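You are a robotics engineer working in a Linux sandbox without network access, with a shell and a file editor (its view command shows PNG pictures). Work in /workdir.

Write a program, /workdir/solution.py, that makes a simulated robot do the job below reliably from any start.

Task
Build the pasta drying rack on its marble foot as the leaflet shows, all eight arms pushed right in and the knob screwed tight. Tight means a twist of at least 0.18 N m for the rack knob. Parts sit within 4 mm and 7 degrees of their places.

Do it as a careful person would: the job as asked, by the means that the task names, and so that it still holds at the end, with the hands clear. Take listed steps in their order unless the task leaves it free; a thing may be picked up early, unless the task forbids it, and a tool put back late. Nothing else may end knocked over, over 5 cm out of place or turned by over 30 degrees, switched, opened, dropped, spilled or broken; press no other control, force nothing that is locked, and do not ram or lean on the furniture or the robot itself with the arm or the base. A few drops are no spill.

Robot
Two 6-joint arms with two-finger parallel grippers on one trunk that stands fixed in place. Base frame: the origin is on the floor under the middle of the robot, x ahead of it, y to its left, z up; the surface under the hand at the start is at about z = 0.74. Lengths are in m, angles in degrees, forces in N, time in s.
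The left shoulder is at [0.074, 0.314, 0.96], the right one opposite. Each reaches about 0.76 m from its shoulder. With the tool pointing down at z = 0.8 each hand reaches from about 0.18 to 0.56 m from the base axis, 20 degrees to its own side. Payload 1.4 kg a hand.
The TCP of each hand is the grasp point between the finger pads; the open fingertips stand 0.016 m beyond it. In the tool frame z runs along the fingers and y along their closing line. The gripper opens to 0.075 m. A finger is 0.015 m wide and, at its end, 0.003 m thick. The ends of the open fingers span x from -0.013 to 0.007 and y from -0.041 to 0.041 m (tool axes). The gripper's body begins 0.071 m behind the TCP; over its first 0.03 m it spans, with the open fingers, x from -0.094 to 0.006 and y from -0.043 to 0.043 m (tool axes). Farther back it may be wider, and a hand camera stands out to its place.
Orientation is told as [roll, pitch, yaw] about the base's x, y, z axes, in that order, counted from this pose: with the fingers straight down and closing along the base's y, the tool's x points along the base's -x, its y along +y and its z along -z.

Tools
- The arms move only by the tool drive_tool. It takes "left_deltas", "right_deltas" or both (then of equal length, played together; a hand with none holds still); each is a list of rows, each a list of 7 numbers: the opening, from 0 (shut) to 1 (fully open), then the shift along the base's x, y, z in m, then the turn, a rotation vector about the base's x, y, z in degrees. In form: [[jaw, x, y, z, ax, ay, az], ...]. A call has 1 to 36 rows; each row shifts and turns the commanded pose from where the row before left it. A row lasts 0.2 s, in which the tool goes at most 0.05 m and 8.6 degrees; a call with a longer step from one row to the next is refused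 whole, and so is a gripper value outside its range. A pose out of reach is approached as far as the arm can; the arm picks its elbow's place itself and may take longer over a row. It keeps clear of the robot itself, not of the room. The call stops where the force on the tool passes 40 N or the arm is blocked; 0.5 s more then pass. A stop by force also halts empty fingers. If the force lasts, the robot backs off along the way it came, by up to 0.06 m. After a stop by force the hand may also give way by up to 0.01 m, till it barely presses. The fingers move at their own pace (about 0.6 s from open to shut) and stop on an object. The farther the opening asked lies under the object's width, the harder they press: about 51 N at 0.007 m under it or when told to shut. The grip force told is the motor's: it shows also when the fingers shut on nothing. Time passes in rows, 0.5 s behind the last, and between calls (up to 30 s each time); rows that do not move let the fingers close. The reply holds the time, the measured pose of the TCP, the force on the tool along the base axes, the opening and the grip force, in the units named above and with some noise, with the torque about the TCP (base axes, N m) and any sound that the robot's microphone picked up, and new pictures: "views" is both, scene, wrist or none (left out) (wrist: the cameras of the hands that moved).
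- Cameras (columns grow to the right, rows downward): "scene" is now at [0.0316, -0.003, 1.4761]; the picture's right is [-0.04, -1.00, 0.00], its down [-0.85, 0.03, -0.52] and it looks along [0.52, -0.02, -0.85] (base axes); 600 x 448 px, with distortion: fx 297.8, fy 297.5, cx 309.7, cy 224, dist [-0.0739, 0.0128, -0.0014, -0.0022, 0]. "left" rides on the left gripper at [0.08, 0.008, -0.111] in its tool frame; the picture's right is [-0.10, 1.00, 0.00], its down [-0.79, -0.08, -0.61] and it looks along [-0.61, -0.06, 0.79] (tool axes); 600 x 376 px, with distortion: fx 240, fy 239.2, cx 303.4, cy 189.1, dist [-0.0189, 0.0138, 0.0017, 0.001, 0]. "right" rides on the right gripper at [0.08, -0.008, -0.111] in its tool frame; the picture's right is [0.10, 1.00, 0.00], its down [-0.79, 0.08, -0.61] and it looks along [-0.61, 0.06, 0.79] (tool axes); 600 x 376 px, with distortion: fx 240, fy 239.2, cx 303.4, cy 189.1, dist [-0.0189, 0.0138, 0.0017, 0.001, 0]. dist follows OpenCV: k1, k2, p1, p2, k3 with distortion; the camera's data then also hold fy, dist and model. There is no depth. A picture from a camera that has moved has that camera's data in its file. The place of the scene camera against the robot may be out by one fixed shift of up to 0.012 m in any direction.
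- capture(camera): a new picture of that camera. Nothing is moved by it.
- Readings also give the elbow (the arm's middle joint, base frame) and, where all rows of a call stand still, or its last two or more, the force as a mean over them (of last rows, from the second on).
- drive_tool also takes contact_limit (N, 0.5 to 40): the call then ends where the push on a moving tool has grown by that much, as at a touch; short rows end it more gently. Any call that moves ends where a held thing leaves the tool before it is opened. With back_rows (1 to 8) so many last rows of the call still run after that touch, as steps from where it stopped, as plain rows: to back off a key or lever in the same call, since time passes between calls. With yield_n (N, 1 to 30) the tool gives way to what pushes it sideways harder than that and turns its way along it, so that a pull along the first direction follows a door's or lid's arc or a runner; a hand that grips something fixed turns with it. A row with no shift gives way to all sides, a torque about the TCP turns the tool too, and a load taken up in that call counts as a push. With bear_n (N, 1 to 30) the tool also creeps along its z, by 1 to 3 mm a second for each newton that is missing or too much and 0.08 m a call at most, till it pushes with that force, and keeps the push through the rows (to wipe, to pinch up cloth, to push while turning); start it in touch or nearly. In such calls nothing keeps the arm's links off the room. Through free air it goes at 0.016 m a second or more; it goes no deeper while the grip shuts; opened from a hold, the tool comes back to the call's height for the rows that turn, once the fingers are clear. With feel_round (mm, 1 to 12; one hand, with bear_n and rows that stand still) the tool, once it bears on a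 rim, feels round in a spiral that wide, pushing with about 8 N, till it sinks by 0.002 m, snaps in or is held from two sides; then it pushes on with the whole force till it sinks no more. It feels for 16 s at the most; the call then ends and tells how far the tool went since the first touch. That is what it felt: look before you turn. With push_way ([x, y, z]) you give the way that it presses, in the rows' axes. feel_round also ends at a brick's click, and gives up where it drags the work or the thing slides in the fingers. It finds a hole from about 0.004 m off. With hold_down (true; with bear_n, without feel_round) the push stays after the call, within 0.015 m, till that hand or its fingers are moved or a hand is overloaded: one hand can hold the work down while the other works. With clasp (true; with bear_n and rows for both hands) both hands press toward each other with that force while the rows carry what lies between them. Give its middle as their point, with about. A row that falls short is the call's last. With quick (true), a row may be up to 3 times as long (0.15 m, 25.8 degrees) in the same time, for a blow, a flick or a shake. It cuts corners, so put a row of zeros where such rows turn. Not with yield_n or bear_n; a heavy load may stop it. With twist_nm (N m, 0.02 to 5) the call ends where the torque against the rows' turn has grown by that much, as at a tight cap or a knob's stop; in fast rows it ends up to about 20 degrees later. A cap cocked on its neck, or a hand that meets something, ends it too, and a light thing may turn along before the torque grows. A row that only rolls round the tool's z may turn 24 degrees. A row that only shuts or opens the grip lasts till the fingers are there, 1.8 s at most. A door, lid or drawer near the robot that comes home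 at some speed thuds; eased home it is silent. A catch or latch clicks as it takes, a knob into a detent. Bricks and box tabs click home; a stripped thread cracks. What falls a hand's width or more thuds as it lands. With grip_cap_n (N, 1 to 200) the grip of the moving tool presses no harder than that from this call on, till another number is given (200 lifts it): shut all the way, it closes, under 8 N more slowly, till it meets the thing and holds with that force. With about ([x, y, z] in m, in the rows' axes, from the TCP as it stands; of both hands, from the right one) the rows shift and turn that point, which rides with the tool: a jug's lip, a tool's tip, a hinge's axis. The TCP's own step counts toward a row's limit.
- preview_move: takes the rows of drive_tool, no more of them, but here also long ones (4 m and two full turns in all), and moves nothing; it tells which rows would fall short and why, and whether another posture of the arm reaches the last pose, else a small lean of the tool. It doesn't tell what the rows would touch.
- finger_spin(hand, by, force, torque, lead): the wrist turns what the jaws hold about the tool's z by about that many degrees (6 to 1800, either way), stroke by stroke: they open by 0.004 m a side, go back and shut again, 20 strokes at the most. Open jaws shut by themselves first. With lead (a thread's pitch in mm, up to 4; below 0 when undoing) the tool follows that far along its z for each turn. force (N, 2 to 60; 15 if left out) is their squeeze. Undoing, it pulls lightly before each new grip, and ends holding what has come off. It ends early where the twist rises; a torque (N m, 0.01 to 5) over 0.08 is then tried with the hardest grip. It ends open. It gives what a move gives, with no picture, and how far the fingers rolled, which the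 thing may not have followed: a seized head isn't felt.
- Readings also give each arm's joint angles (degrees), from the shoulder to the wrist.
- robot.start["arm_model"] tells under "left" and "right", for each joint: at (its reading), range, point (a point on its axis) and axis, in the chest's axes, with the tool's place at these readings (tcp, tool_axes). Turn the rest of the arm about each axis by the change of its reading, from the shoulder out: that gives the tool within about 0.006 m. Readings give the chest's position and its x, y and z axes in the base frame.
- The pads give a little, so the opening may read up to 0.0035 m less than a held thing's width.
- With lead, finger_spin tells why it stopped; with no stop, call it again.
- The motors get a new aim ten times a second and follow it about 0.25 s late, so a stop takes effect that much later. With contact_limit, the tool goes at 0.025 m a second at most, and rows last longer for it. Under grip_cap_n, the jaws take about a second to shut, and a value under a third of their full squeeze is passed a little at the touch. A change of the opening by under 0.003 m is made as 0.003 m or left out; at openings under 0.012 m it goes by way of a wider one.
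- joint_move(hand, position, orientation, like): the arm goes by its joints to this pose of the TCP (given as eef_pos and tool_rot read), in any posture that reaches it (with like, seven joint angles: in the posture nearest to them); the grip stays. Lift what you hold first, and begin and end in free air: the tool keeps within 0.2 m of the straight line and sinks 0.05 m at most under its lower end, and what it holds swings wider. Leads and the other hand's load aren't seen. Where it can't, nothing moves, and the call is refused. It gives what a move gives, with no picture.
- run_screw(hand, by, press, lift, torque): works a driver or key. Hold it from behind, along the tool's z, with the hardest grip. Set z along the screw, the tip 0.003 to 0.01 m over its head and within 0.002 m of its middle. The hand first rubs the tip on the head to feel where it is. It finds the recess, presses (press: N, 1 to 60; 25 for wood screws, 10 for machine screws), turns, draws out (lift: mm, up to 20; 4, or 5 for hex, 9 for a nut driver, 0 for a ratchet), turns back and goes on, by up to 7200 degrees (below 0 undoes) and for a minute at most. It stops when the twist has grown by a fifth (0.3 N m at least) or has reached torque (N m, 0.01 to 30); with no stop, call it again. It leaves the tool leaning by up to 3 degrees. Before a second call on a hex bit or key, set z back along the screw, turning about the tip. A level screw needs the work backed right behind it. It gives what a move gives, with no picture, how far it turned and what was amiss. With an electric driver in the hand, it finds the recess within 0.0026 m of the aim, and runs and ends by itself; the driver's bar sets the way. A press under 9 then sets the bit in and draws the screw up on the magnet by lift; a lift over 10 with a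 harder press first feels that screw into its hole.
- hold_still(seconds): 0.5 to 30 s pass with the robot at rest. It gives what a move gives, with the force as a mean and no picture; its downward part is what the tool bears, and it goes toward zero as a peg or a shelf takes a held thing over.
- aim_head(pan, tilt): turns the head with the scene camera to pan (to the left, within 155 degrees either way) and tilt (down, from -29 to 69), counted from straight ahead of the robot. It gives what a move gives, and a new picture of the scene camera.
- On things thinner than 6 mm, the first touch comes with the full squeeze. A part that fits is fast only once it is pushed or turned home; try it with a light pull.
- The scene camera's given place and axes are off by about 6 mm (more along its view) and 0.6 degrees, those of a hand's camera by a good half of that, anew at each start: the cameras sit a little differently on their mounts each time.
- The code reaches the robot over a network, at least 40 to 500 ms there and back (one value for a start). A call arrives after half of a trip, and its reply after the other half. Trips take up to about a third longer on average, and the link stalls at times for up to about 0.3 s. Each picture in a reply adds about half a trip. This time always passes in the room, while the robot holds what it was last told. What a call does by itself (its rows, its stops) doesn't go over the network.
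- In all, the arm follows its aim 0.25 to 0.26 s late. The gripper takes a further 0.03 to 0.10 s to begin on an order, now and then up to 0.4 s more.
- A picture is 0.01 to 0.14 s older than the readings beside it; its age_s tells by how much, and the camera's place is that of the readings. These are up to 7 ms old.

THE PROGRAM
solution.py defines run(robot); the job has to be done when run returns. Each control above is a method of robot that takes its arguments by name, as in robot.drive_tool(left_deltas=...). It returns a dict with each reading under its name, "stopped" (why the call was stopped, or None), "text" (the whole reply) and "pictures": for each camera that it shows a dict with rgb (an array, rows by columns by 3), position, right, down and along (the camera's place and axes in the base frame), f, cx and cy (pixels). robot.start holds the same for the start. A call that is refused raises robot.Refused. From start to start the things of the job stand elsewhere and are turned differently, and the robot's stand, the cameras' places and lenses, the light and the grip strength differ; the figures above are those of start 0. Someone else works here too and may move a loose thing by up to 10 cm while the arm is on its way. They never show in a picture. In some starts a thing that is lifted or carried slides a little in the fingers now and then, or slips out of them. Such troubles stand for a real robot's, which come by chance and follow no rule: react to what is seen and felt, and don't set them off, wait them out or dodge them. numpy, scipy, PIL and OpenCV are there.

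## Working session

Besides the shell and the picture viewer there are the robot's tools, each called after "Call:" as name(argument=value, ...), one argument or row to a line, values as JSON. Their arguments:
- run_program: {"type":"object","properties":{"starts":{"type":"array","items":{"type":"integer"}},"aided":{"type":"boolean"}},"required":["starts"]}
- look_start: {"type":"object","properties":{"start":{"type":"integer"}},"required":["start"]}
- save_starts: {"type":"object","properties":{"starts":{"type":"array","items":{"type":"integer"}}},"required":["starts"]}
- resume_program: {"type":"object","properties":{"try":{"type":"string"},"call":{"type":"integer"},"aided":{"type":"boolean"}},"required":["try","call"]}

Start 0 reads:
time: 0.0
left_eef_pos: [0.2247, 0.5034, 1.0094]
left_tool_rot: [0.6, 0.0, 0.2]
left_contact_force: [0.7, 0.8, -0.6]
left_torque: [0.04, 0.02, -0.01]
left_finger_gap: 0.075
left_finger_force: 0.1
left_joint angles: [-44.0, 4.1, 0.0, 93.6, 81.9, 90.4, -43.9]
left_elbow: [0.088, 0.3271, 1.223]
right_eef_pos: [0.2899, -0.418, 0.9853]
right_tool_rot: [-0.6, 0.0, -0.1]
right_contact_force: [0.2, -0.1, -0.7]
right_torque: [-0.01, -0.01, 0.03]
right_finger_gap: 0.075
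right_finger_force: 0.0
right_joint angles: [-23.0, 5.4, 0.0, 97.7, 76.6, 90.5, -22.9]
right_elbow: [0.1009, -0.3179, 1.2232]
chest position: [-0.0001, -0.0, 0.9598]
chest axes: [[1.0, 0.0, 0.0], [0.0, 1.0, 0.0], [0.0, 0.0, 1.0]]
head pan, tilt: [-2.3, 58.5]
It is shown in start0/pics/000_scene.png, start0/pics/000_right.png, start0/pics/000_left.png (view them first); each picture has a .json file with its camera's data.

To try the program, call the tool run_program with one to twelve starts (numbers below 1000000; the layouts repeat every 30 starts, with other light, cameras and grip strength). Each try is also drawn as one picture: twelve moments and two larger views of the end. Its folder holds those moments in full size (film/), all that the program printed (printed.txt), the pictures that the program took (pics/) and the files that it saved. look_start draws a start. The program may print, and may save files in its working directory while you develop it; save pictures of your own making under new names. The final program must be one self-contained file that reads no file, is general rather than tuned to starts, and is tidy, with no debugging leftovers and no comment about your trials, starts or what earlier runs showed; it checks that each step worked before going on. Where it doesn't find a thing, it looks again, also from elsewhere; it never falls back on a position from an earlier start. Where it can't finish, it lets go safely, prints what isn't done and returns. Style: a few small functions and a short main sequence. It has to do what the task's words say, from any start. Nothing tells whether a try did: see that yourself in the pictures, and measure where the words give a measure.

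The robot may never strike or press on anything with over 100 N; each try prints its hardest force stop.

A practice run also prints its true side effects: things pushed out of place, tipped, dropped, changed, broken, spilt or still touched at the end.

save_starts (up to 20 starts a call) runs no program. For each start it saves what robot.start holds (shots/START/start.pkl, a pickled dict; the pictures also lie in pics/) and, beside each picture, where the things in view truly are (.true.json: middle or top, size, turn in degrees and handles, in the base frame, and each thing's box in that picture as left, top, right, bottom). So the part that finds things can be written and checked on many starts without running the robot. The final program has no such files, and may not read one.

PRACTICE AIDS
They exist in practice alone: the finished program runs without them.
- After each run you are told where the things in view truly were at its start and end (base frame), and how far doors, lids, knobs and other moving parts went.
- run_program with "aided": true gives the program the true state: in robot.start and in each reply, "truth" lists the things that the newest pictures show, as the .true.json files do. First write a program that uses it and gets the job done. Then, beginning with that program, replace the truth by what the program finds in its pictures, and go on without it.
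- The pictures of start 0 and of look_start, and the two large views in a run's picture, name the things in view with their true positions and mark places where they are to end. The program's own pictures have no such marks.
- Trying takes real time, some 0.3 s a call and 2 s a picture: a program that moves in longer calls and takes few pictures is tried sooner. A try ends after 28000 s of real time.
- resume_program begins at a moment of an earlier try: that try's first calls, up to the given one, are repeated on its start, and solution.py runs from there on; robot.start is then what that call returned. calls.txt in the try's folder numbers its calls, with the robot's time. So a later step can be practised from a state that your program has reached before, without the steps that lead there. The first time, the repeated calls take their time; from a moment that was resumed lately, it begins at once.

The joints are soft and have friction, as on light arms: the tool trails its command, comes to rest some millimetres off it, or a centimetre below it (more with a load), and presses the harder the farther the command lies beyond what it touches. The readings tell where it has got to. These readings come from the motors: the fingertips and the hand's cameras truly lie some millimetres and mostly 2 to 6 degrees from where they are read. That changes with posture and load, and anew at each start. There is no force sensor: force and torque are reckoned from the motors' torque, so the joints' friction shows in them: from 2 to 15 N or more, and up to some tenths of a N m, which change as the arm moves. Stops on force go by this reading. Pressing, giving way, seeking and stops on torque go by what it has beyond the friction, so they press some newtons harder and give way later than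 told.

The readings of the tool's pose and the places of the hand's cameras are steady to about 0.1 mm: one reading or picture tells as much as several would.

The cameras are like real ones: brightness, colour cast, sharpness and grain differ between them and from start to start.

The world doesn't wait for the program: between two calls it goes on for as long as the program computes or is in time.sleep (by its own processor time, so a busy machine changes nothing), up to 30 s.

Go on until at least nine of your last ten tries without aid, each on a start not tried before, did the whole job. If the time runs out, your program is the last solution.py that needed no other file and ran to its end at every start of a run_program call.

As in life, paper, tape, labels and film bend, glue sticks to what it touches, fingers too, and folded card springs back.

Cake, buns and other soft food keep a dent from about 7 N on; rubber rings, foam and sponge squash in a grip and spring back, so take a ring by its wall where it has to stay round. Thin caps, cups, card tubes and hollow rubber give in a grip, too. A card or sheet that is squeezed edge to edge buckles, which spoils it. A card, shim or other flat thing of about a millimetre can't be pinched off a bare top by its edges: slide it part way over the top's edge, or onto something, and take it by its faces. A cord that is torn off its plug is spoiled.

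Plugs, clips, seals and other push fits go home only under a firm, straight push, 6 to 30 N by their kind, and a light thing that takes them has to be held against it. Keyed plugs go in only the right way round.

```bash
cd /workdir; ls -laR . | head -50; cat start0/pics/*.json; nproc; free -g; python3 -c "import numpy, scipy, cv2, PIL; print(numpy.__version__, scipy.__version__, cv2.__version__, PIL.__version__)"; pip list 2>/dev/null
```

```text
.:
total 16
drwxr-xr-x  4 agent agent 4096 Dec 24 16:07 .
drwxr-xr-x 22 root  root  4096 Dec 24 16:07 ..
drwxr-xr-x  2 agent agent 4096 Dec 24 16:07 pics
drwxr-xr-x  3 agent agent 4096 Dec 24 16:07 start0

./pics:
total 8
drwxr-xr-x 2 agent agent 4096 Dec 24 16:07 .
drwxr-xr-x 4 agent agent 4096 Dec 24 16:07 ..

./start0:
total 12
drwxr-xr-x 3 agent agent 4096 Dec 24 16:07 .
drwxr-xr-x 4 agent agent 4096 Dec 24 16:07 ..
drwxr-xr-x 2 agent agent 4096 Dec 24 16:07 pics

./start0/pics:
total 1032
drwxr-xr-x 2 agent agent   4096 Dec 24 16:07 .
drwxr-xr-x 3 agent agent   4096 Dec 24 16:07 ..
-rw-r--r-- 1 agent agent    273 Jan  1  1970 000_left.json
-rw-r--r-- 1 agent agent 291898 Jan  1  1970 000_left.png
-rw-r--r-- 1 agent agent    274 Jan  1  1970 000_right.json
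-rw-r--r-- 1 agent agent 308917 Jan  1  1970 000_right.png
-rw-r--r-- 1 agent agent    278 Jan  1  1970 000_scene.json
-rw-r--r-- 1 agent agent 426722 Jan  1  1970 000_scene.png
{"position": [0.1453, 0.5107, 1.1204], "right": [0.094, 0.9956, 0.0093], "down": [0.7884, -0.0802, 0.6098], "along": [0.6079, -0.05, -0.7924], "f": 240.0, "cx": 303.4, "cy": 189.1, "fy": 239.2, "dist": [-0.0189, 0.0138, 0.0017, 0.001, 0], "model": "radial", "age_s": 0.025}{"position": [0.2101, -0.4258, 1.0963], "right": [-0.0957, 0.9953, -0.0101], "down": [0.7879, 0.082, 0.6104], "along": [0.6084, 0.0505, -0.792], "f": 240.0, "cx": 303.4, "cy": 189.1, "fy": 239.2, "dist": [-0.0189, 0.0138, 0.0017, 0.001, 0], "model": "radial", "age_s": 0.05}{"position": [0.0316, -0.003, 1.4761], "right": [-0.0393, -0.9992, 0.0], "down": [-0.8523, 0.0335, -0.522], "along": [0.5216, -0.0205, -0.8529], "f": 297.8, "cx": 309.7, "cy": 224.0, "fy": 297.5, "dist": [-0.0739, 0.0128, -0.0014, -0.0022, 0], "model": "radial", "age_s": 0.036}2
               total        used        free      shared  buff/cache   available
Mem:               3           0           3           0           0           3
Swap:              0           0           0
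2.3.5 1.16.1 4.12.0 12.3.0
```

View /workdir/start0/pics/000_scene.png

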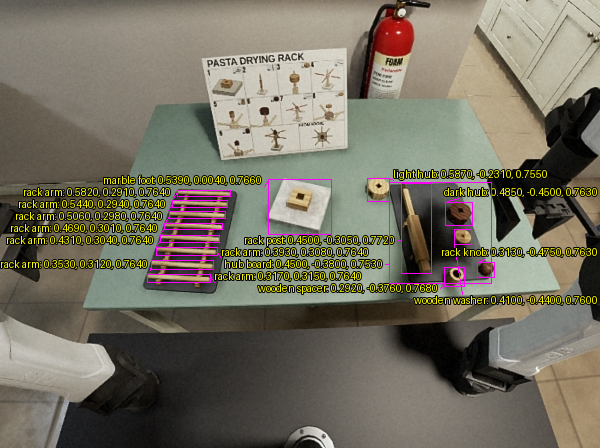

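View /workdir/start0/pics/000_left.png

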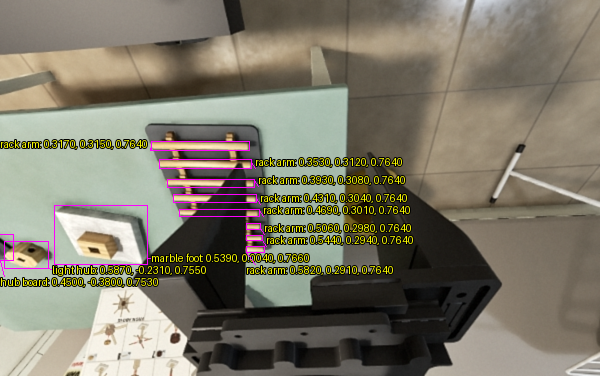

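View /workdir/start0/pics/000_right.png

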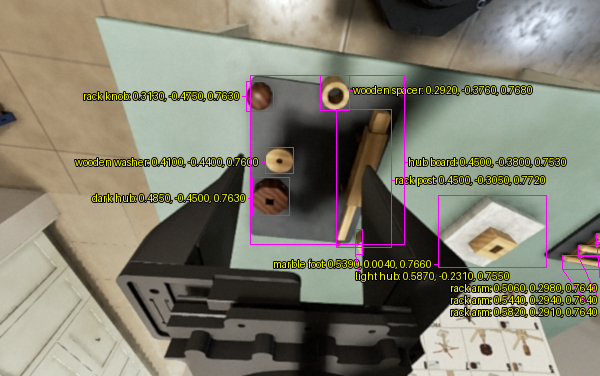

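Call:
save_starts(
  starts=[0,1,2,3,4,5,6,7,8,9,10,11,12,13,14,15,16,17,18,19],
)

```text
shots/0: start.pkl, pics/000_scene.true.json, pics/000_right.true.json, pics/000_left.true.json
shots/1: start.pkl, pics/000_scene.true.json, pics/000_right.true.json, pics/000_left.true.json
shots/2: start.pkl, pics/000_scene.true.json, pics/000_right.true.json, pics/000_left.true.json
shots/3: start.pkl, pics/000_scene.true.json, pics/000_right.true.json, pics/000_left.true.json
shots/4: start.pkl, pics/000_scene.true.json, pics/000_right.true.json, pics/000_left.true.json
shots/5: start.pkl, pics/000_scene.true.json, pics/000_right.true.json, pics/000_left.true.json
shots/6: start.pkl, pics/000_scene.true.json, pics/000_right.true.json, pics/000_left.true.json
shots/7: start.pkl, pics/000_scene.true.json, pics/000_right.true.json, pics/000_left.true.json
shots/8: start.pkl, pics/000_scene.true.json, pics/000_right.true.json, pics/000_left.true.json
shots/9: start.pkl, pics/000_scene.true.json, pics/000_right.true.json, pics/000_left.true.json
shots/10: start.pkl, pics/000_scene.true.json, pics/000_right.true.json, pics/000_left.true.json
shots/11: start.pkl, pics/000_scene.true.json, pics/000_right.true.json, pics/000_left.true.json
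shots/12: start.pkl, pics/000_scene.true.json, pics/000_right.true.json, pics/000_left.true.json
shots/13: start.pkl, pics/000_scene.true.json, pics/000_right.true.json, pics/000_left.true.json
shots/14: start.pkl, pics/000_scene.true.json, pics/000_right.true.json, pics/000_left.true.json
shots/15: start.pkl, pics/000_scene.true.json, pics/000_right.true.json, pics/000_left.true.json
shots/16: start.pkl, pics/000_scene.true.json, pics/000_right.true.json, pics/000_left.true.json
shots/17: start.pkl, pics/000_scene.true.json, pics/000_right.true.json, pics/000_left.true.json
shots/18: start.pkl, pics/000_scene.true.json, pics/000_right.true.json, pics/000_left.true.json
shots/19: start.pkl, pics/000_scene.true.json, pics/000_right.true.json, pics/000_left.true.json
```

Call:
look_start(
  start=1,
)

```text
time: 0.0
left_eef_pos: [0.2727, 0.4474, 0.9649]
left_tool_rot: [0.4, 0.2, 0.1]
left_contact_force: [0.0, 0.5, 0.4]
left_torque: [0.02, 0.01, 0.0]
left_finger_gap: 0.075
left_finger_force: 0.1
left_joint angles: [-29.6, 5.4, 0.0, 102.5, 72.2, 90.5, -29.5]
left_elbow: [0.099, 0.3219, 1.223]
right_eef_pos: [0.2974, -0.1508, 1.0239]
right_tool_rot: [0.3, 0.1, 0.2]
right_contact_force: [-0.4, 0.4, -0.5]
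right_torque: [0.01, 0.01, 0.0]
right_finger_gap: 0.075
right_finger_force: 0.1
right_joint angles: [27.8, 10.9, 0.0, 82.6, 86.4, 89.7, 27.7]
right_elbow: [0.1221, -0.267, 1.219]
chest position: [-0.0, 0.0001, 0.96]
chest axes: [[1.0, 0.0004, 0.0], [-0.0004, 1.0, 0.0], [0.0, 0.0, 1.0]]
head pan, tilt: [-11.8, 55.8]
pictures: runs/002_start1/pics/000_scene.png, runs/002_start1/pics/000_right.png, runs/002_start1/pics/000_left.png
```

```bash
cd /workdir; cat shots/0/pics/000_scene.true.json; ls shots/0/pics; python3 -c "
import pickle
d=pickle.load(open('shots/0/start.pkl','rb'))
for k,v in d.items():
    if k=='pictures':
        for kk,vv in v.items(): print(kk,{a:(b if a!='rgb' else b.shape) for a,b in vv.items()})
    else: print(k,repr(v))
"
```

```text
{"time_s": 0.0, "things": [{"name": "marble foot", "centre": [0.539, 0.004, 0.766], "size": [0.15, 0.15, 0.052], "yaw": -108.0, "tilt": 0, "foot_top_z": [0.74, 0.792], "box": [268, 179, 331, 234]}, {"name": "rack post", "centre": [0.45, -0.305, 0.772], "size": [0.028, 0.028, 0.283], "yaw": -90.0, "tilt": 90, "foot_top_z": [0.758, 0.786], "box": [401, 183, 431, 273]}, {"name": "light hub", "centre": [0.587, -0.231, 0.755], "size": [0.06, 0.06, 0.03], "yaw": 34.0, "tilt": 0, "foot_top_z": [0.74, 0.77], "box": [367, 178, 389, 201]}, {"name": "rack arm", "centre": [0.317, 0.315, 0.764], "size": [0.16, 0.012, 0.012], "yaw": -95.0, "tilt": 11, "foot_top_z": [0.757, 0.771], "box": [147, 274, 210, 282]}, {"name": "rack arm", "centre": [0.353, 0.312, 0.764], "size": [0.16, 0.012, 0.012], "yaw": -95.0, "tilt": 11, "foot_top_z": [0.757, 0.771], "box": [151, 260, 213, 269]}, {"name": "rack arm", "centre": [0.393, 0.308, 0.764], "size": [0.16, 0.012, 0.012], "yaw": -95.0, "tilt": 11, "foot_top_z": [0.757, 0.771], "box": [156, 247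, 217, 255]}, {"name": "rack arm", "centre": [0.431, 0.304, 0.764], "size": [0.16, 0.012, 0.012], "yaw": -95.0, "tilt": 11, "foot_top_z": [0.757, 0.771], "box": [160, 235, 219, 242]}, {"name": "dark hub", "centre": [0.485, -0.45, 0.763], "size": [0.06, 0.06, 0.03], "yaw": -90.0, "tilt": 0, "foot_top_z": [0.748, 0.778], "box": [445, 202, 472, 225]}, {"name": "rack arm", "centre": [0.469, 0.301, 0.764], "size": [0.16, 0.012, 0.012], "yaw": -95.0, "tilt": 11, "foot_top_z": [0.757, 0.771], "box": [164, 223, 222, 229]}, {"name": "rack arm", "centre": [0.506, 0.298, 0.764], "size": [0.16, 0.012, 0.012], "yaw": -95.0, "tilt": 11, "foot_top_z": [0.757, 0.771], "box": [169, 211, 225, 218]}, {"name": "rack arm", "centre": [0.544, 0.294, 0.764], "size": [0.16, 0.012, 0.012], "yaw": -95.0, "tilt": 11, "foot_top_z": [0.757, 0.771], "box": [172, 200, 227, 207]}, {"name": "rack arm", "centre": [0.582, 0.291, 0.764], "size": [0.16, 0.012, 0.012], "yaw": -95.0, "tilt": 11, "foot_top_z": [0.757, 0.771], "box": [177, 190, 230, 196]}, {"name": "wooden spacer", "centre": [0.292, -0.376, 0.768], "size": [0.034, 0.034, 0.04], "yaw": -49.0, "tilt": 0, "foot_top_z": [0.748, 0.788], "box": [444, 267, 464, 286]}, {"name": "wooden washer", "centre": [0.41, -0.44, 0.76], "size": [0.044, 0.044, 0.008], "yaw": 90.0, "tilt": 0, "foot_top_z": [0.756, 0.764], "box": [454, 229, 471, 244]}, {"name": "rack knob", "centre": [0.313, -0.475, 0.763], "size": [0.034, 0.034, 0.03], "yaw": -90.0, "tilt": 0, "foot_top_z": [0.748, 0.778], "box": [477, 262, 494, 277]}, {"name": "hub board", "centre": [0.45, -0.38, 0.753], "size": [0.22, 0.32, 0.026], "yaw": -90.0, "tilt": 0, "foot_top_z": [0.74, 0.766], "box": [389, 182, 491, 283]}]}000_left.json
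000_left.png
000_left.true.json
000_right.json
000_right.png
000_right.true.json
000_scene.json
000_scene.png
000_scene.true.json
stopped None
text 'time: 0.0\nleft_eef_pos: [0.2247, 0.5034, 1.0094]\nleft_tool_rot: [0.6, 0.0, 0.2]\nleft_contact_force: [0.7, 0.8, -0.6]\nleft_torque: [0.04, 0.02, -0.01]\nleft_finger_gap: 0.075\nleft_finger_force: 0.1\nleft_joint angles: [-44.0, 4.1, 0.0, 93.6, 81.9, 90.4, -43.9]\nleft_elbow: [0.088, 0.3271, 1.223]\nright_eef_pos: [0.2899, -0.418, 0.9853]\nright_tool_rot: [-0.6, 0.0, -0.1]\nright_contact_force: [0.2, -0.1, -0.7]\nright_torque: [-0.01, -0.01, 0.03]\nright_finger_gap: 0.075\nright_finger_force: 0.0\nright_joint angles: [-23.0, 5.4, 0.0, 97.7, 76.6, 90.5, -22.9]\nright_elbow: [0.1009, -0.3179, 1.2232]\nchest position: [-0.0001, -0.0, 0.9598]\nchest axes: [[1.0, 0.0, 0.0], [0.0, 1.0, 0.0], [0.0, 0.0, 1.0]]\nhead pan, tilt: [-2.3, 58.5]'
time 0.0
left_eef_pos [0.2247, 0.5034, 1.0094]
left_tool_rot [0.6, 0.0, 0.2]
left_contact_force [0.7, 0.8, -0.6]
left_torque [0.04, 0.02, -0.01]
left_finger_gap 0.075
left_finger_force 0.1
left_joint angles [-44.0, 4.1, 0.0, 93.6, 81.9, 90.4, -43.9]
left_elbow [0.088, 0.3271, 1.223]
right_eef_pos [0.2899, -0.418, 0.9853]
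right_tool_rot [-0.6, 0.0, -0.1]
right_contact_force [0.2, -0.1, -0.7]
right_torque [-0.01, -0.01, 0.03]
right_finger_gap 0.075
right_finger_force 0.0
right_joint angles [-23.0, 5.4, 0.0, 97.7, 76.6, 90.5, -22.9]
right_elbow [0.1009, -0.3179, 1.2232]
chest position [-0.0001, -0.0, 0.9598]
chest axes [[1.0, 0.0, 0.0], [0.0, 1.0, 0.0], [0.0, 0.0, 1.0]]
head pan, tilt [-2.3, 58.5]
scene {'position': array([ 0.0316, -0.003 ,  1.4761]), 'right': array([-0.0393, -0.9992,  0.    ]), 'down': array([-0.8523,  0.0335, -0.522 ]), 'along': array([ 0.5216, -0.0205, -0.8529]), 'f': 297.8, 'cx': 309.7, 'cy': 224.0, 'fy': 297.5, 'dist': array([-0.0739,  0.0128, -0.0014, -0.0022,  0.    ]), 'model': 'radial', 'age_s': 0.036, 'rgb': (448, 600, 3)}
right {'position': array([ 0.2101, -0.4258,  1.0963]), 'right': array([-0.0957,  0.9953, -0.0101]), 'down': array([0.7879, 0.082 , 0.6104]), 'along': array([ 0.6084,  0.0505, -0.792 ]), 'f': 240.0, 'cx': 303.4, 'cy': 189.1, 'fy': 239.2, 'dist': array([-0.0189,  0.0138,  0.0017,  0.001 ,  0.    ]), 'model': 'radial', 'age_s': 0.05, 'rgb': (376, 600, 3)}
left {'position': array([0.1453, 0.5107, 1.1204]), 'right': array([0.094 , 0.9956, 0.0093]), 'down': array([ 0.7884, -0.0802,  0.6098]), 'along': array([ 0.6079, -0.05  , -0.7924]), 'f': 240.0, 'cx': 303.4, 'cy': 189.1, 'fy': 239.2, 'dist': array([-0.0189,  0.0138,  0.0017,  0.001 ,  0.    ]), 'model': 'radial', 'age_s': 0.025, 'rgb': (376, 600, 3)}
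arm_model {'left': {'at': [-44.03, 4.13, 0.0, 93.6, 81.88, 90.43, -43.87], 'range': [[-148.0, 173.0], [-88.0, 118.0], [0.0, 0.0], [2.0, 175.0], [-88.0, 88.0], [2.0, 178.0], [-118.0, 118.0]], 'point': [[0.06, 0.3, -0.0409], [0.0744, 0.3139, 0.0], [0.0744, 0.3139, 0.0], [0.0881, 0.3271, 0.2633], [0.2684, 0.5015, 0.2898], [0.2972, 0.5293, 0.216], [0.2688, 0.5022, 0.1805]], 'axis': [[0.0, 0.0, -1.0], [-0.6951, 0.7189, 0.0], [0.0, 0.0, 0.0], [-0.6951, 0.7189, 0.0], [-0.6951, 0.7189, 0.0], [0.7189, 0.6951, 0.0067], [0.0004, -0.01, 1.0]], 'slides': [False, False, False, False, False, False, False], 'tcp': [0.2247, 0.5034, 0.0495], 'tool_axes': [[-1.0, -0.0029, 0.0003], [-0.0029, 0.9999, 0.01], [-0.0004, 0.01, -1.0]]}, 'right': {'at': [-23.04, 5.44, 0.0, 97.71, 76.6, 90.52, -22.89], 'range': [[-148.0, 173.0], [-88.0, 118.0], [0.0, 0.0], [2.0, 175.0], [-88.0, 88.0], [2.0, 178.0], [-118.0, 118.0]], 'point': [[0.06, -0.3, -0.0409], [0.0784, -0.3078, 0.0], [0.0784, -0.3078, 0.0], [0.1014, -0.3176, 0.2628], [0.3335, -0.4163, 0.2655], [0.3702, -0.4319, 0.1917], [0.3338, -0.4168, 0.1562]], 'axis': [[0.0, 0.0, 1.0], [0.3914, 0.9202, 0.0], [0.0, 0.0, 0.0], [0.3914, 0.9202, 0.0], [0.3914, 0.9202, 0.0], [-0.9202, 0.3914, -0.0043], [0.0004, -0.01, -1.0]], 'slides': [False, False, False, False, False, False, False], 'tcp': [0.2899, -0.418, 0.0252], 'tool_axes': [[-1.0, 0.0026, -0.0004], [0.0026, 0.9999, -0.01], [0.0004, -0.01, -1.0]]}}
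```

View /workdir/runs/002_start1/pics/000_scene.png

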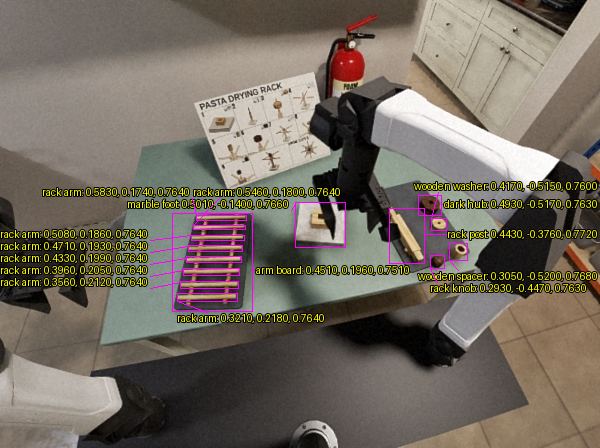

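Call:
save_starts(
  starts=[20,21,22,23,24,25,26,27,28,29],
)

```text
shots/20: start.pkl, pics/000_scene.true.json, pics/000_right.true.json, pics/000_left.true.json
shots/21: start.pkl, pics/000_scene.true.json, pics/000_right.true.json, pics/000_left.true.json
shots/22: start.pkl, pics/000_scene.true.json, pics/000_right.true.json, pics/000_left.true.json
shots/23: start.pkl, pics/000_scene.true.json, pics/000_right.true.json, pics/000_left.true.json
shots/24: start.pkl, pics/000_scene.true.json, pics/000_right.true.json, pics/000_left.true.json
shots/25: start.pkl, pics/000_scene.true.json, pics/000_right.true.json, pics/000_left.true.json
shots/26: start.pkl, pics/000_scene.true.json, pics/000_right.true.json, pics/000_left.true.json
shots/27: start.pkl, pics/000_scene.true.json, pics/000_right.true.json, pics/000_left.true.json
shots/28: start.pkl, pics/000_scene.true.json, pics/000_right.true.json, pics/000_left.true.json
shots/29: start.pkl, pics/000_scene.true.json, pics/000_right.true.json, pics/000_left.true.json
```

```bash
cd /workdir; mkdir -p tmp; cat > tmp/mont.py <<'E'
import json,cv2,numpy as np,pickle
for g in range(5):
    ims=[]
    for s in range(g*6,g*6+6):
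        d=pickle.load(open(f'shots/{s}/start.pkl','rb'))
        im=d['pictures']['scene']['rgb'][:,:,::-1].copy()
        cv2.putText(im,str(s),(5,20),0,0.7,(0,255,255),2)
        ims.append(im)
    cv2.imwrite(f'tmp/m{g}.png',np.vstack([np.hstack(ims[:3]),np.hstack(ims[3:])]))
for s in range(30):
    T={}
    for c in ('scene','left','right'):
        for t in json.load(open(f'shots/{s}/pics/000_{c}.true.json'))['things']:
            T[(t['name'],tuple(t['centre']))]=t
    print('==',s)
    arms=sorted([t for t in T.values() if t['name']=='rack arm'],key=lambda t:t['centre'][0])
    print('  arms',len(arms),arms[0]['centre'],arms[-1]['centre'],arms[0]['yaw'],arms[0]['size'])
    print('  '+'; '.join(f"{t['name']} {t['centre']} {t['yaw']}" for t in sorted(T.values(),key=lambda t:t['name']) if t['name']!='rack arm'))
E
python3 tmp/mont.py
```

```text
== 0
  arms 8 [0.317, 0.315, 0.764] [0.582, 0.291, 0.764] -95.0 [0.16, 0.012, 0.012]
  dark hub [0.485, -0.45, 0.763] -90.0; hub board [0.45, -0.38, 0.753] -90.0; light hub [0.587, -0.231, 0.755] 34.0; marble foot [0.539, 0.004, 0.766] -108.0; rack knob [0.313, -0.475, 0.763] -90.0; rack post [0.45, -0.305, 0.772] -90.0; wooden spacer [0.292, -0.376, 0.768] -49.0; wooden washer [0.41, -0.44, 0.76] 90.0
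== 1
  arms 8 [0.321, 0.218, 0.764] [0.583, 0.174, 0.764] -100.0 [0.16, 0.012, 0.012]
  arm board [0.451, 0.196, 0.751] -100.0; dark hub [0.493, -0.517, 0.763] -84.0; light hub [0.587, -0.288, 0.755] -95.0; marble foot [0.501, -0.14, 0.766] -106.0; rack knob [0.293, -0.447, 0.763] -113.0; rack post [0.443, -0.376, 0.772] -84.0; wooden spacer [0.305, -0.52, 0.768] 119.0; wooden washer [0.417, -0.515, 0.76] 96.0
== 2
  arms 8 [0.387, 0.264, 0.764] [0.65, 0.224, 0.764] -99.0 [0.16, 0.012, 0.012]
  arm board [0.517, 0.244, 0.751] -99.0; dark hub [0.561, -0.47, 0.763] -89.0; light hub [0.693, -0.223, 0.755] -3.0; marble foot [0.502, 0.001, 0.766] 131.0; rack knob [0.386, -0.382, 0.763] -14.0; rack post [0.522, -0.326, 0.772] -89.0; wooden spacer [0.407, -0.239, 0.76] -13.0; wooden washer [0.486, -0.461, 0.76] 91.0
== 3
  arms 8 [0.327, 0.287, 0.764] [0.579, 0.202, 0.764] -109.0 [0.16, 0.012, 0.012]
  dark hub [0.477, -0.446, 0.763] -91.0; hub board [0.444, -0.375, 0.753] -91.0; light hub [0.749, -0.363, 0.755] 39.0; marble foot [0.55, -0.052, 0.766] -100.0; rack knob [0.334, -0.432, 0.763] -16.0; rack post [0.444, -0.3, 0.772] -91.0; wooden spacer [0.451, -0.367, 0.768] -177.0; wooden washer [0.403, -0.434, 0.76] 89.0
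== 4
  arms 8 [0.341, 0.325, 0.764] [0.604, 0.28, 0.764] -100.0 [0.16, 0.012, 0.012]
  arm board [0.471, 0.302, 0.751] -100.0; dark hub [0.485, -0.4, 0.763] -90.0; light hub [0.754, -0.275, 0.755] 146.0; marble foot [0.509, -0.047, 0.766] -61.0; rack knob [0.279, -0.344, 0.76] -83.0; rack post [0.45, -0.255, 0.772] -90.0; wooden spacer [0.473, -0.307, 0.768] 179.0; wooden washer [0.41, -0.39, 0.76] 90.0
== 5
  arms 8 [0.273, 0.167, 0.764] [0.534, 0.219, 0.764] -79.0 [0.16, 0.012, 0.012]
  arm board [0.402, 0.193, 0.751] -79.0; dark hub [0.457, -0.464, 0.763] -91.0; light hub [0.602, -0.453, 0.76] 100.0; marble foot [0.49, -0.111, 0.766] -88.0; rack knob [0.308, -0.378, 0.763] 15.0; rack post [0.423, -0.319, 0.772] -91.0; wooden spacer [0.248, -0.441, 0.764] 39.0; wooden washer [0.382, -0.453, 0.76] 89.0
== 6
  arms 8 [0.325, 0.355, 0.764] [0.584, 0.295, 0.764] -103.0 [0.16, 0.012, 0.012]
  dark hub [0.508, -0.265, 0.763] -5.0; hub board [0.45, -0.28, 0.753] -90.0; light hub [0.684, -0.313, 0.755] -155.0; marble foot [0.49, 0.036, 0.766] -69.0; rack knob [0.347, -0.259, 0.763] -54.0; rack post [0.45, -0.205, 0.772] -90.0; wooden spacer [0.276, -0.335, 0.764] -135.0; wooden washer [0.41, -0.34, 0.76] 90.0
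== 7
  arms 8 [0.322, 0.201, 0.764] [0.585, 0.156, 0.764] -100.0 [0.16, 0.012, 0.012]
  dark hub [0.499, -0.501, 0.763] -21.0; hub board [0.45, -0.48, 0.753] -90.0; light hub [0.675, -0.331, 0.755] -120.0; marble foot [0.55, -0.11, 0.766] -83.0; rack knob [0.343, -0.568, 0.763] 138.0; rack post [0.45, -0.405, 0.772] -90.0; wooden spacer [0.342, -0.337, 0.76] -148.0; wooden washer [0.41, -0.54, 0.76] 90.0
== 8
  arms 8 [0.319, 0.265, 0.764] [0.578, 0.325, 0.764] -77.0 [0.16, 0.012, 0.012]
  dark hub [0.325, -0.423, 0.763] -128.0; hub board [0.451, -0.355, 0.753] -93.0; light hub [0.579, -0.415, 0.763] -35.0; marble foot [0.552, -0.047, 0.766] -106.0; rack knob [0.302, -0.326, 0.763] -21.0; rack post [0.454, -0.28, 0.772] -93.0; wooden spacer [0.458, -0.2, 0.76] -160.0; wooden washer [0.407, -0.413, 0.76] 87.0
== 9
  arms 8 [0.375, 0.183, 0.764] [0.633, 0.244, 0.764] -77.0 [0.16, 0.012, 0.012]
  dark hub [0.511, -0.415, 0.763] -91.0; hub board [0.477, -0.345, 0.753] -91.0; light hub [0.754, -0.356, 0.755] -80.0; marble foot [0.525, -0.034, 0.766] 117.0; rack knob [0.333, -0.408, 0.763] 144.0; rack post [0.477, -0.27, 0.772] -91.0; wooden spacer [0.422, -0.328, 0.768] 129.0; wooden washer [0.436, -0.404, 0.76] 89.0
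== 10
  arms 8 [0.313, 0.137, 0.764] [0.576, 0.177, 0.764] -81.0 [0.16, 0.012, 0.012]
  dark hub [0.496, -0.543, 0.763] -94.0; hub board [0.467, -0.471, 0.753] -94.0; light hub [0.641, -0.556, 0.76] 87.0; marble foot [0.515, -0.223, 0.766] -83.0; rack knob [0.355, -0.492, 0.763] 86.0; rack post [0.472, -0.396, 0.772] -94.0; wooden spacer [0.313, -0.544, 0.768] -31.0; wooden washer [0.422, -0.528, 0.76] 86.0
== 11
  arms 8 [0.368, 0.26, 0.764] [0.631, 0.3, 0.764] -81.0 [0.16, 0.012, 0.012]
  dark hub [0.535, -0.4, 0.763] -90.0; hub board [0.5, -0.33, 0.753] -90.0; light hub [0.753, -0.361, 0.755] -36.0; marble foot [0.561, -0.04, 0.766] -52.0; rack knob [0.326, -0.341, 0.759] 5.0; rack post [0.5, -0.255, 0.772] -90.0; wooden spacer [0.479, -0.202, 0.764] -69.0; wooden washer [0.46, -0.39, 0.76] 90.0
== 12
  arms 8 [0.392, 0.142, 0.764] [0.655, 0.107, 0.764] -98.0 [0.16, 0.012, 0.012]
  dark hub [0.546, -0.515, 0.763] -94.0; hub board [0.515, -0.443, 0.753] -94.0; light hub [0.694, -0.454, 0.76] 33.0; marble foot [0.513, -0.135, 0.766] -79.0; rack knob [0.394, -0.424, 0.763] -86.0; rack post [0.52, -0.368, 0.772] -94.0; wooden spacer [0.527, -0.303, 0.76] -4.0; wooden washer [0.471, -0.5, 0.76] 86.0
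== 13
  arms 8 [0.323, 0.178, 0.764] [0.588, 0.16, 0.764] -94.0 [0.16, 0.012, 0.012]
  dark hub [0.463, -0.407, 0.763] 98.0; hub board [0.458, -0.421, 0.753] -90.0; light hub [0.597, -0.477, 0.763] 45.0; marble foot [0.552, -0.186, 0.766] -93.0; rack knob [0.28, -0.441, 0.759] 37.0; rack post [0.457, -0.346, 0.772] -90.0; wooden spacer [0.334, -0.495, 0.768] 126.0; wooden washer [0.418, -0.481, 0.76] 90.0
== 14
  arms 8 [0.309, 0.231, 0.764] [0.573, 0.268, 0.764] -82.0 [0.16, 0.012, 0.012]
  arm board [0.44, 0.249, 0.751] -82.0; dark hub [0.32, -0.347, 0.763] -27.0; light hub [0.619, -0.476, 0.759] 4.0; marble foot [0.549, -0.127, 0.766] -73.0; rack knob [0.292, -0.439, 0.763] -109.0; rack post [0.44, -0.288, 0.772] -93.0; wooden spacer [0.488, -0.365, 0.768] 157.0; wooden washer [0.393, -0.421, 0.76] 87.0
== 15
  arms 8 [0.362, 0.249, 0.764] [0.627, 0.226, 0.764] -95.0 [0.16, 0.012, 0.012]
  dark hub [0.528, -0.513, 0.763] 105.0; hub board [0.485, -0.435, 0.753] -86.0; light hub [0.62, -0.51, 0.763] 25.0; marble foot [0.516, -0.114, 0.766] -74.0; rack knob [0.352, -0.454, 0.763] -174.0; rack post [0.48, -0.36, 0.772] -86.0; wooden spacer [0.448, -0.416, 0.768] 94.0; wooden washer [0.45, -0.498, 0.76] 94.0
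== 16
  arms 8 [0.36, 0.231, 0.764] [0.626, 0.225, 0.764] -91.0 [0.16, 0.012, 0.012]
  dark hub [0.546, -0.469, 0.763] -89.0; hub board [0.51, -0.4, 0.753] -89.0; light hub [0.608, -0.221, 0.755] 52.0; marble foot [0.503, -0.001, 0.766] 104.0; rack knob [0.389, -0.391, 0.763] 96.0; rack post [0.508, -0.325, 0.772] -89.0; wooden spacer [0.471, -0.398, 0.768] 105.0; wooden washer [0.471, -0.46, 0.76] 91.0
== 17
  arms 8 [0.387, 0.131, 0.764] [0.653, 0.12, 0.764] -92.0 [0.16, 0.012, 0.012]
  dark hub [0.366, -0.571, 0.763] 82.0; hub board [0.5, -0.48, 0.753] -90.0; light hub [0.625, -0.56, 0.763] 50.0; marble foot [0.486, -0.157, 0.766] -55.0; rack knob [0.381, -0.335, 0.755] 57.0; rack post [0.5, -0.405, 0.772] -90.0; wooden spacer [0.52, -0.475, 0.768] -142.0; wooden washer [0.46, -0.54, 0.76] 90.0
== 18
  arms 8 [0.388, 0.309, 0.764] [0.649, 0.26, 0.764] -101.0 [0.16, 0.012, 0.012]
  dark hub [0.52, -0.431, 0.763] -91.0; hub board [0.487, -0.36, 0.753] -91.0; light hub [0.753, -0.281, 0.755] -92.0; marble foot [0.496, -0.022, 0.766] 18.0; rack knob [0.333, -0.388, 0.763] -163.0; rack post [0.487, -0.285, 0.772] -91.0; wooden spacer [0.488, -0.348, 0.768] 101.0; wooden washer [0.446, -0.42, 0.76] 89.0
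== 19
  arms 8 [0.362, 0.34, 0.764] [0.628, 0.326, 0.764] -93.0 [0.16, 0.012, 0.012]
  dark hub [0.535, -0.35, 0.763] -90.0; hub board [0.5, -0.28, 0.753] -90.0; light hub [0.776, -0.368, 0.755] 127.0; marble foot [0.487, 0.049, 0.766] -126.0; rack knob [0.329, -0.298, 0.76] -60.0; rack post [0.5, -0.205, 0.772] -90.0; wooden spacer [0.569, -0.14, 0.76] 147.0; wooden washer [0.46, -0.34, 0.76] 90.0
== 20
  arms 8 [0.339, 0.283, 0.764] [0.604, 0.263, 0.764] -94.0 [0.16, 0.012, 0.012]
  dark hub [0.485, -0.391, 0.763] 105.0; hub board [0.456, -0.409, 0.753] -81.0; light hub [0.676, -0.349, 0.755] -175.0; marble foot [0.511, 0.016, 0.766] -92.0; rack knob [0.32, -0.455, 0.763] 13.0; rack post [0.443, -0.335, 0.772] -81.0; wooden spacer [0.368, -0.237, 0.76] 151.0; wooden washer [0.426, -0.474, 0.76] 99.0
== 21
  arms 8 [0.418, 0.345, 0.764] [0.678, 0.291, 0.764] -102.0 [0.16, 0.012, 0.012]
  dark hub [0.569, -0.346, 0.763] -89.0; hub board [0.533, -0.276, 0.753] -89.0; light hub [0.681, -0.302, 0.763] -45.0; marble foot [0.609, 0.037, 0.766] -72.0; rack knob [0.385, -0.304, 0.763] -154.0; rack post [0.531, -0.201, 0.772] -89.0; wooden spacer [0.533, -0.264, 0.768] -149.0; wooden washer [0.494, -0.337, 0.76] 91.0
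== 22
  arms 8 [0.331, 0.232, 0.764] [0.588, 0.161, 0.764] -105.0 [0.16, 0.012, 0.012]
  dark hub [0.404, -0.456, 0.763] 179.0; hub board [0.44, -0.468, 0.753] -94.0; light hub [0.634, -0.273, 0.755] 21.0; marble foot [0.494, -0.05, 0.766] 89.0; rack knob [0.329, -0.519, 0.763] 86.0; rack post [0.445, -0.393, 0.772] -94.0; wooden spacer [0.462, -0.305, 0.76] 28.0; wooden washer [0.395, -0.525, 0.76] 86.0
== 23
  arms 8 [0.4, 0.397, 0.764] [0.649, 0.303, 0.764] -111.0 [0.16, 0.012, 0.012]
  dark hub [0.523, -0.408, 0.763] -92.0; hub board [0.49, -0.337, 0.753] -92.0; light hub [0.734, -0.188, 0.755] 7.0; marble foot [0.52, 0.066, 0.766] -92.0; rack knob [0.367, -0.417, 0.763] 159.0; rack post [0.492, -0.262, 0.772] -92.0; wooden spacer [0.498, -0.188, 0.76] 44.0; wooden washer [0.448, -0.396, 0.76] 88.0
== 24
  arms 8 [0.382, 0.22, 0.764] [0.648, 0.205, 0.764] -93.0 [0.16, 0.012, 0.012]
  dark hub [0.539, -0.522, 0.763] -95.0; hub board [0.509, -0.45, 0.753] -95.0; light hub [0.65, -0.521, 0.763] 151.0; marble foot [0.546, -0.059, 0.766] -51.0; rack knob [0.371, -0.493, 0.763] -17.0; rack post [0.515, -0.375, 0.772] -95.0; wooden spacer [0.562, -0.288, 0.76] -143.0; wooden washer [0.465, -0.506, 0.76] 85.0
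== 25
  arms 8 [0.369, 0.17, 0.764] [0.635, 0.159, 0.764] -92.0 [0.16, 0.012, 0.012]
  dark hub [0.52, -0.45, 0.763] -91.0; hub board [0.486, -0.38, 0.753] -91.0; light hub [0.739, -0.36, 0.755] 133.0; marble foot [0.595, -0.13, 0.766] -85.0; rack knob [0.365, -0.469, 0.763] -68.0; rack post [0.487, -0.305, 0.772] -91.0; wooden spacer [0.523, -0.364, 0.768] 4.0; wooden washer [0.445, -0.439, 0.76] 89.0
== 26
  arms 8 [0.326, 0.23, 0.764] [0.592, 0.231, 0.764] -90.0 [0.16, 0.012, 0.012]
  arm board [0.458, 0.23, 0.751] -90.0; dark hub [0.479, -0.519, 0.763] -93.0; light hub [0.582, -0.459, 0.763] -93.0; marble foot [0.551, -0.082, 0.766] -103.0; rack knob [0.345, -0.42, 0.763] -112.0; rack post [0.452, -0.372, 0.772] -93.0; wooden spacer [0.307, -0.292, 0.76] 154.0; wooden washer [0.405, -0.505, 0.76] 87.0
== 27
  arms 8 [0.372, 0.258, 0.764] [0.629, 0.327, 0.764] -75.0 [0.16, 0.012, 0.012]
  dark hub [0.535, -0.4, 0.763] -90.0; hub board [0.5, -0.33, 0.753] -90.0; light hub [0.732, -0.21, 0.755] -160.0; marble foot [0.522, -0.04, 0.766] -63.0; rack knob [0.337, -0.195, 0.755] -53.0; rack post [0.5, -0.255, 0.772] -90.0; wooden spacer [0.37, -0.425, 0.768] 173.0; wooden washer [0.46, -0.39, 0.76] 90.0
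== 28
  arms 8 [0.375, 0.211, 0.764] [0.636, 0.263, 0.764] -79.0 [0.16, 0.012, 0.012]
  dark hub [0.523, -0.473, 0.763] -94.0; hub board [0.492, -0.401, 0.753] -94.0; light hub [0.774, -0.324, 0.755] -54.0; marble foot [0.495, -0.004, 0.766] -84.0; rack knob [0.351, -0.439, 0.763] 109.0; rack post [0.497, -0.326, 0.772] -94.0; wooden spacer [0.495, -0.246, 0.76] 174.0; wooden washer [0.448, -0.458, 0.76] 86.0
== 29
  arms 8 [0.316, 0.122, 0.764] [0.582, 0.134, 0.764] -87.0 [0.16, 0.012, 0.012]
  dark hub [0.493, -0.29, 0.755] 178.0; hub board [0.429, -0.435, 0.753] -90.0; light hub [0.708, -0.339, 0.755] 160.0; marble foot [0.525, -0.11, 0.766] -63.0; rack knob [0.3, -0.431, 0.763] 135.0; rack post [0.429, -0.36, 0.772] -90.0; wooden spacer [0.493, -0.418, 0.768] 172.0; wooden washer [0.389, -0.495, 0.76] 90.0
```

View /workdir/tmp/m0.png

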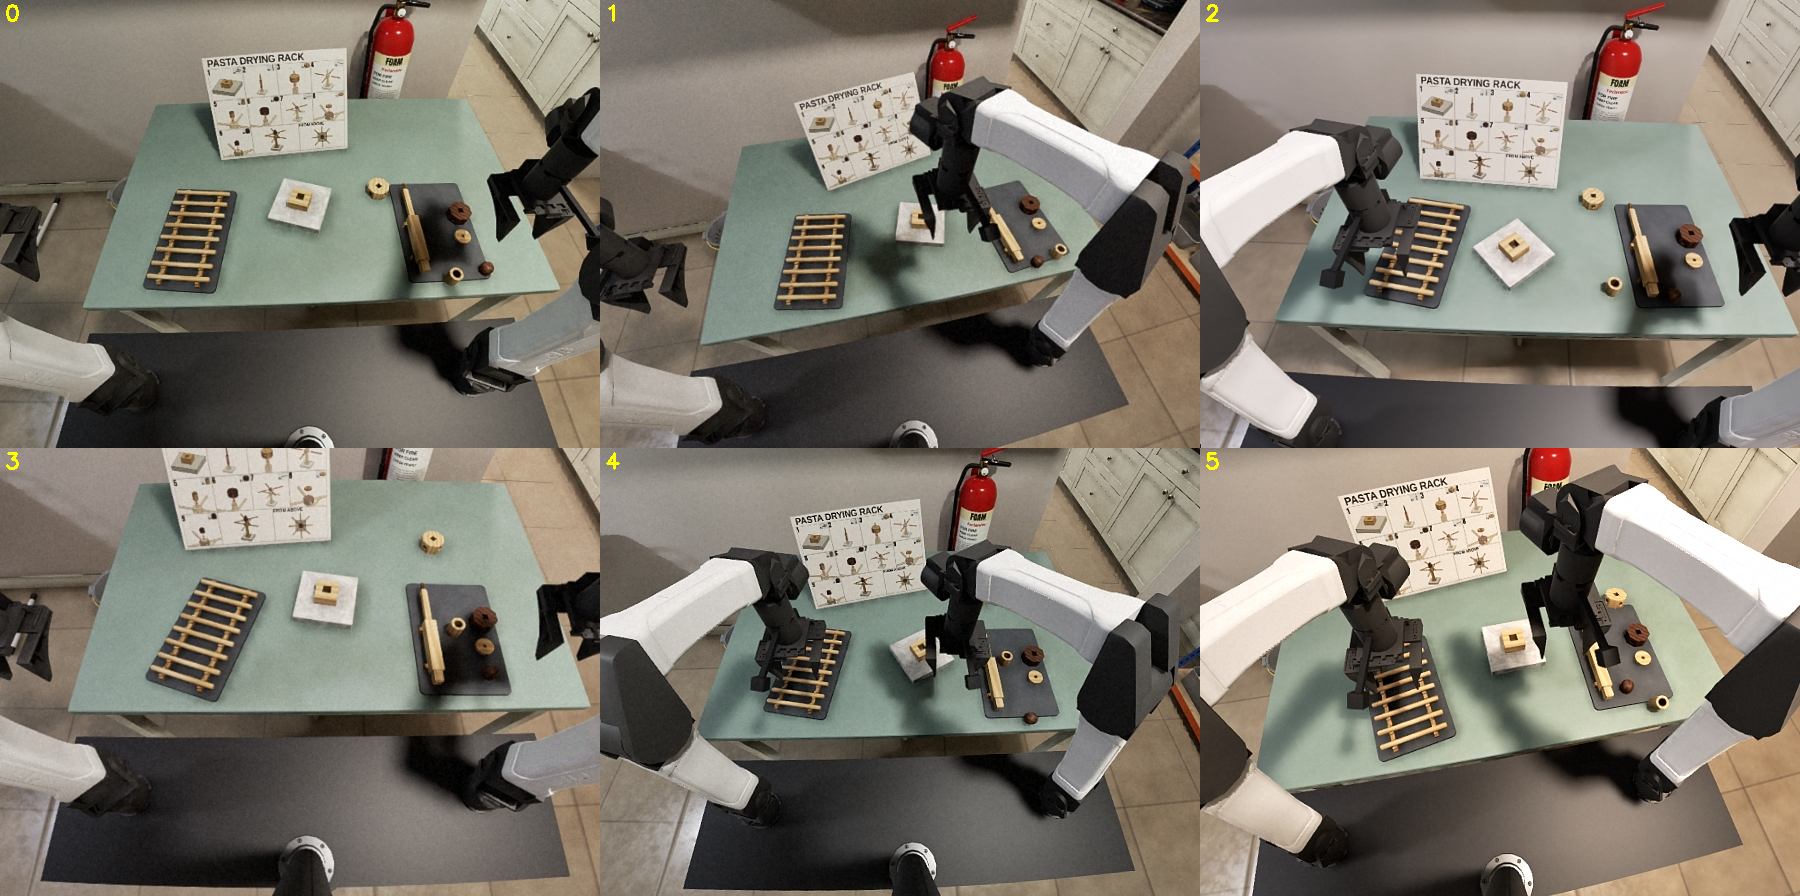

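```bash
cd /workdir; python3 -c "
import pickle,cv2
d=pickle.load(open('shots/2/start.pkl','rb'))
im=d['pictures']['scene']['rgb'][:,:,::-1]
a=cv2.resize(im[65:195,205:375],None,fx=7,fy=7,interpolation=cv2.INTER_CUBIC)
cv2.imwrite('tmp/a.png',a)
d=pickle.load(open('shots/0/start.pkl','rb'))
im=d['pictures']['right']['rgb'][:,:,::-1]
a=cv2.resize(im,None,fx=2.5,fy=2.5,interpolation=cv2.INTER_CUBIC)
cv2.imwrite('tmp/b.png',a)
"
```

```text
(no output)
```

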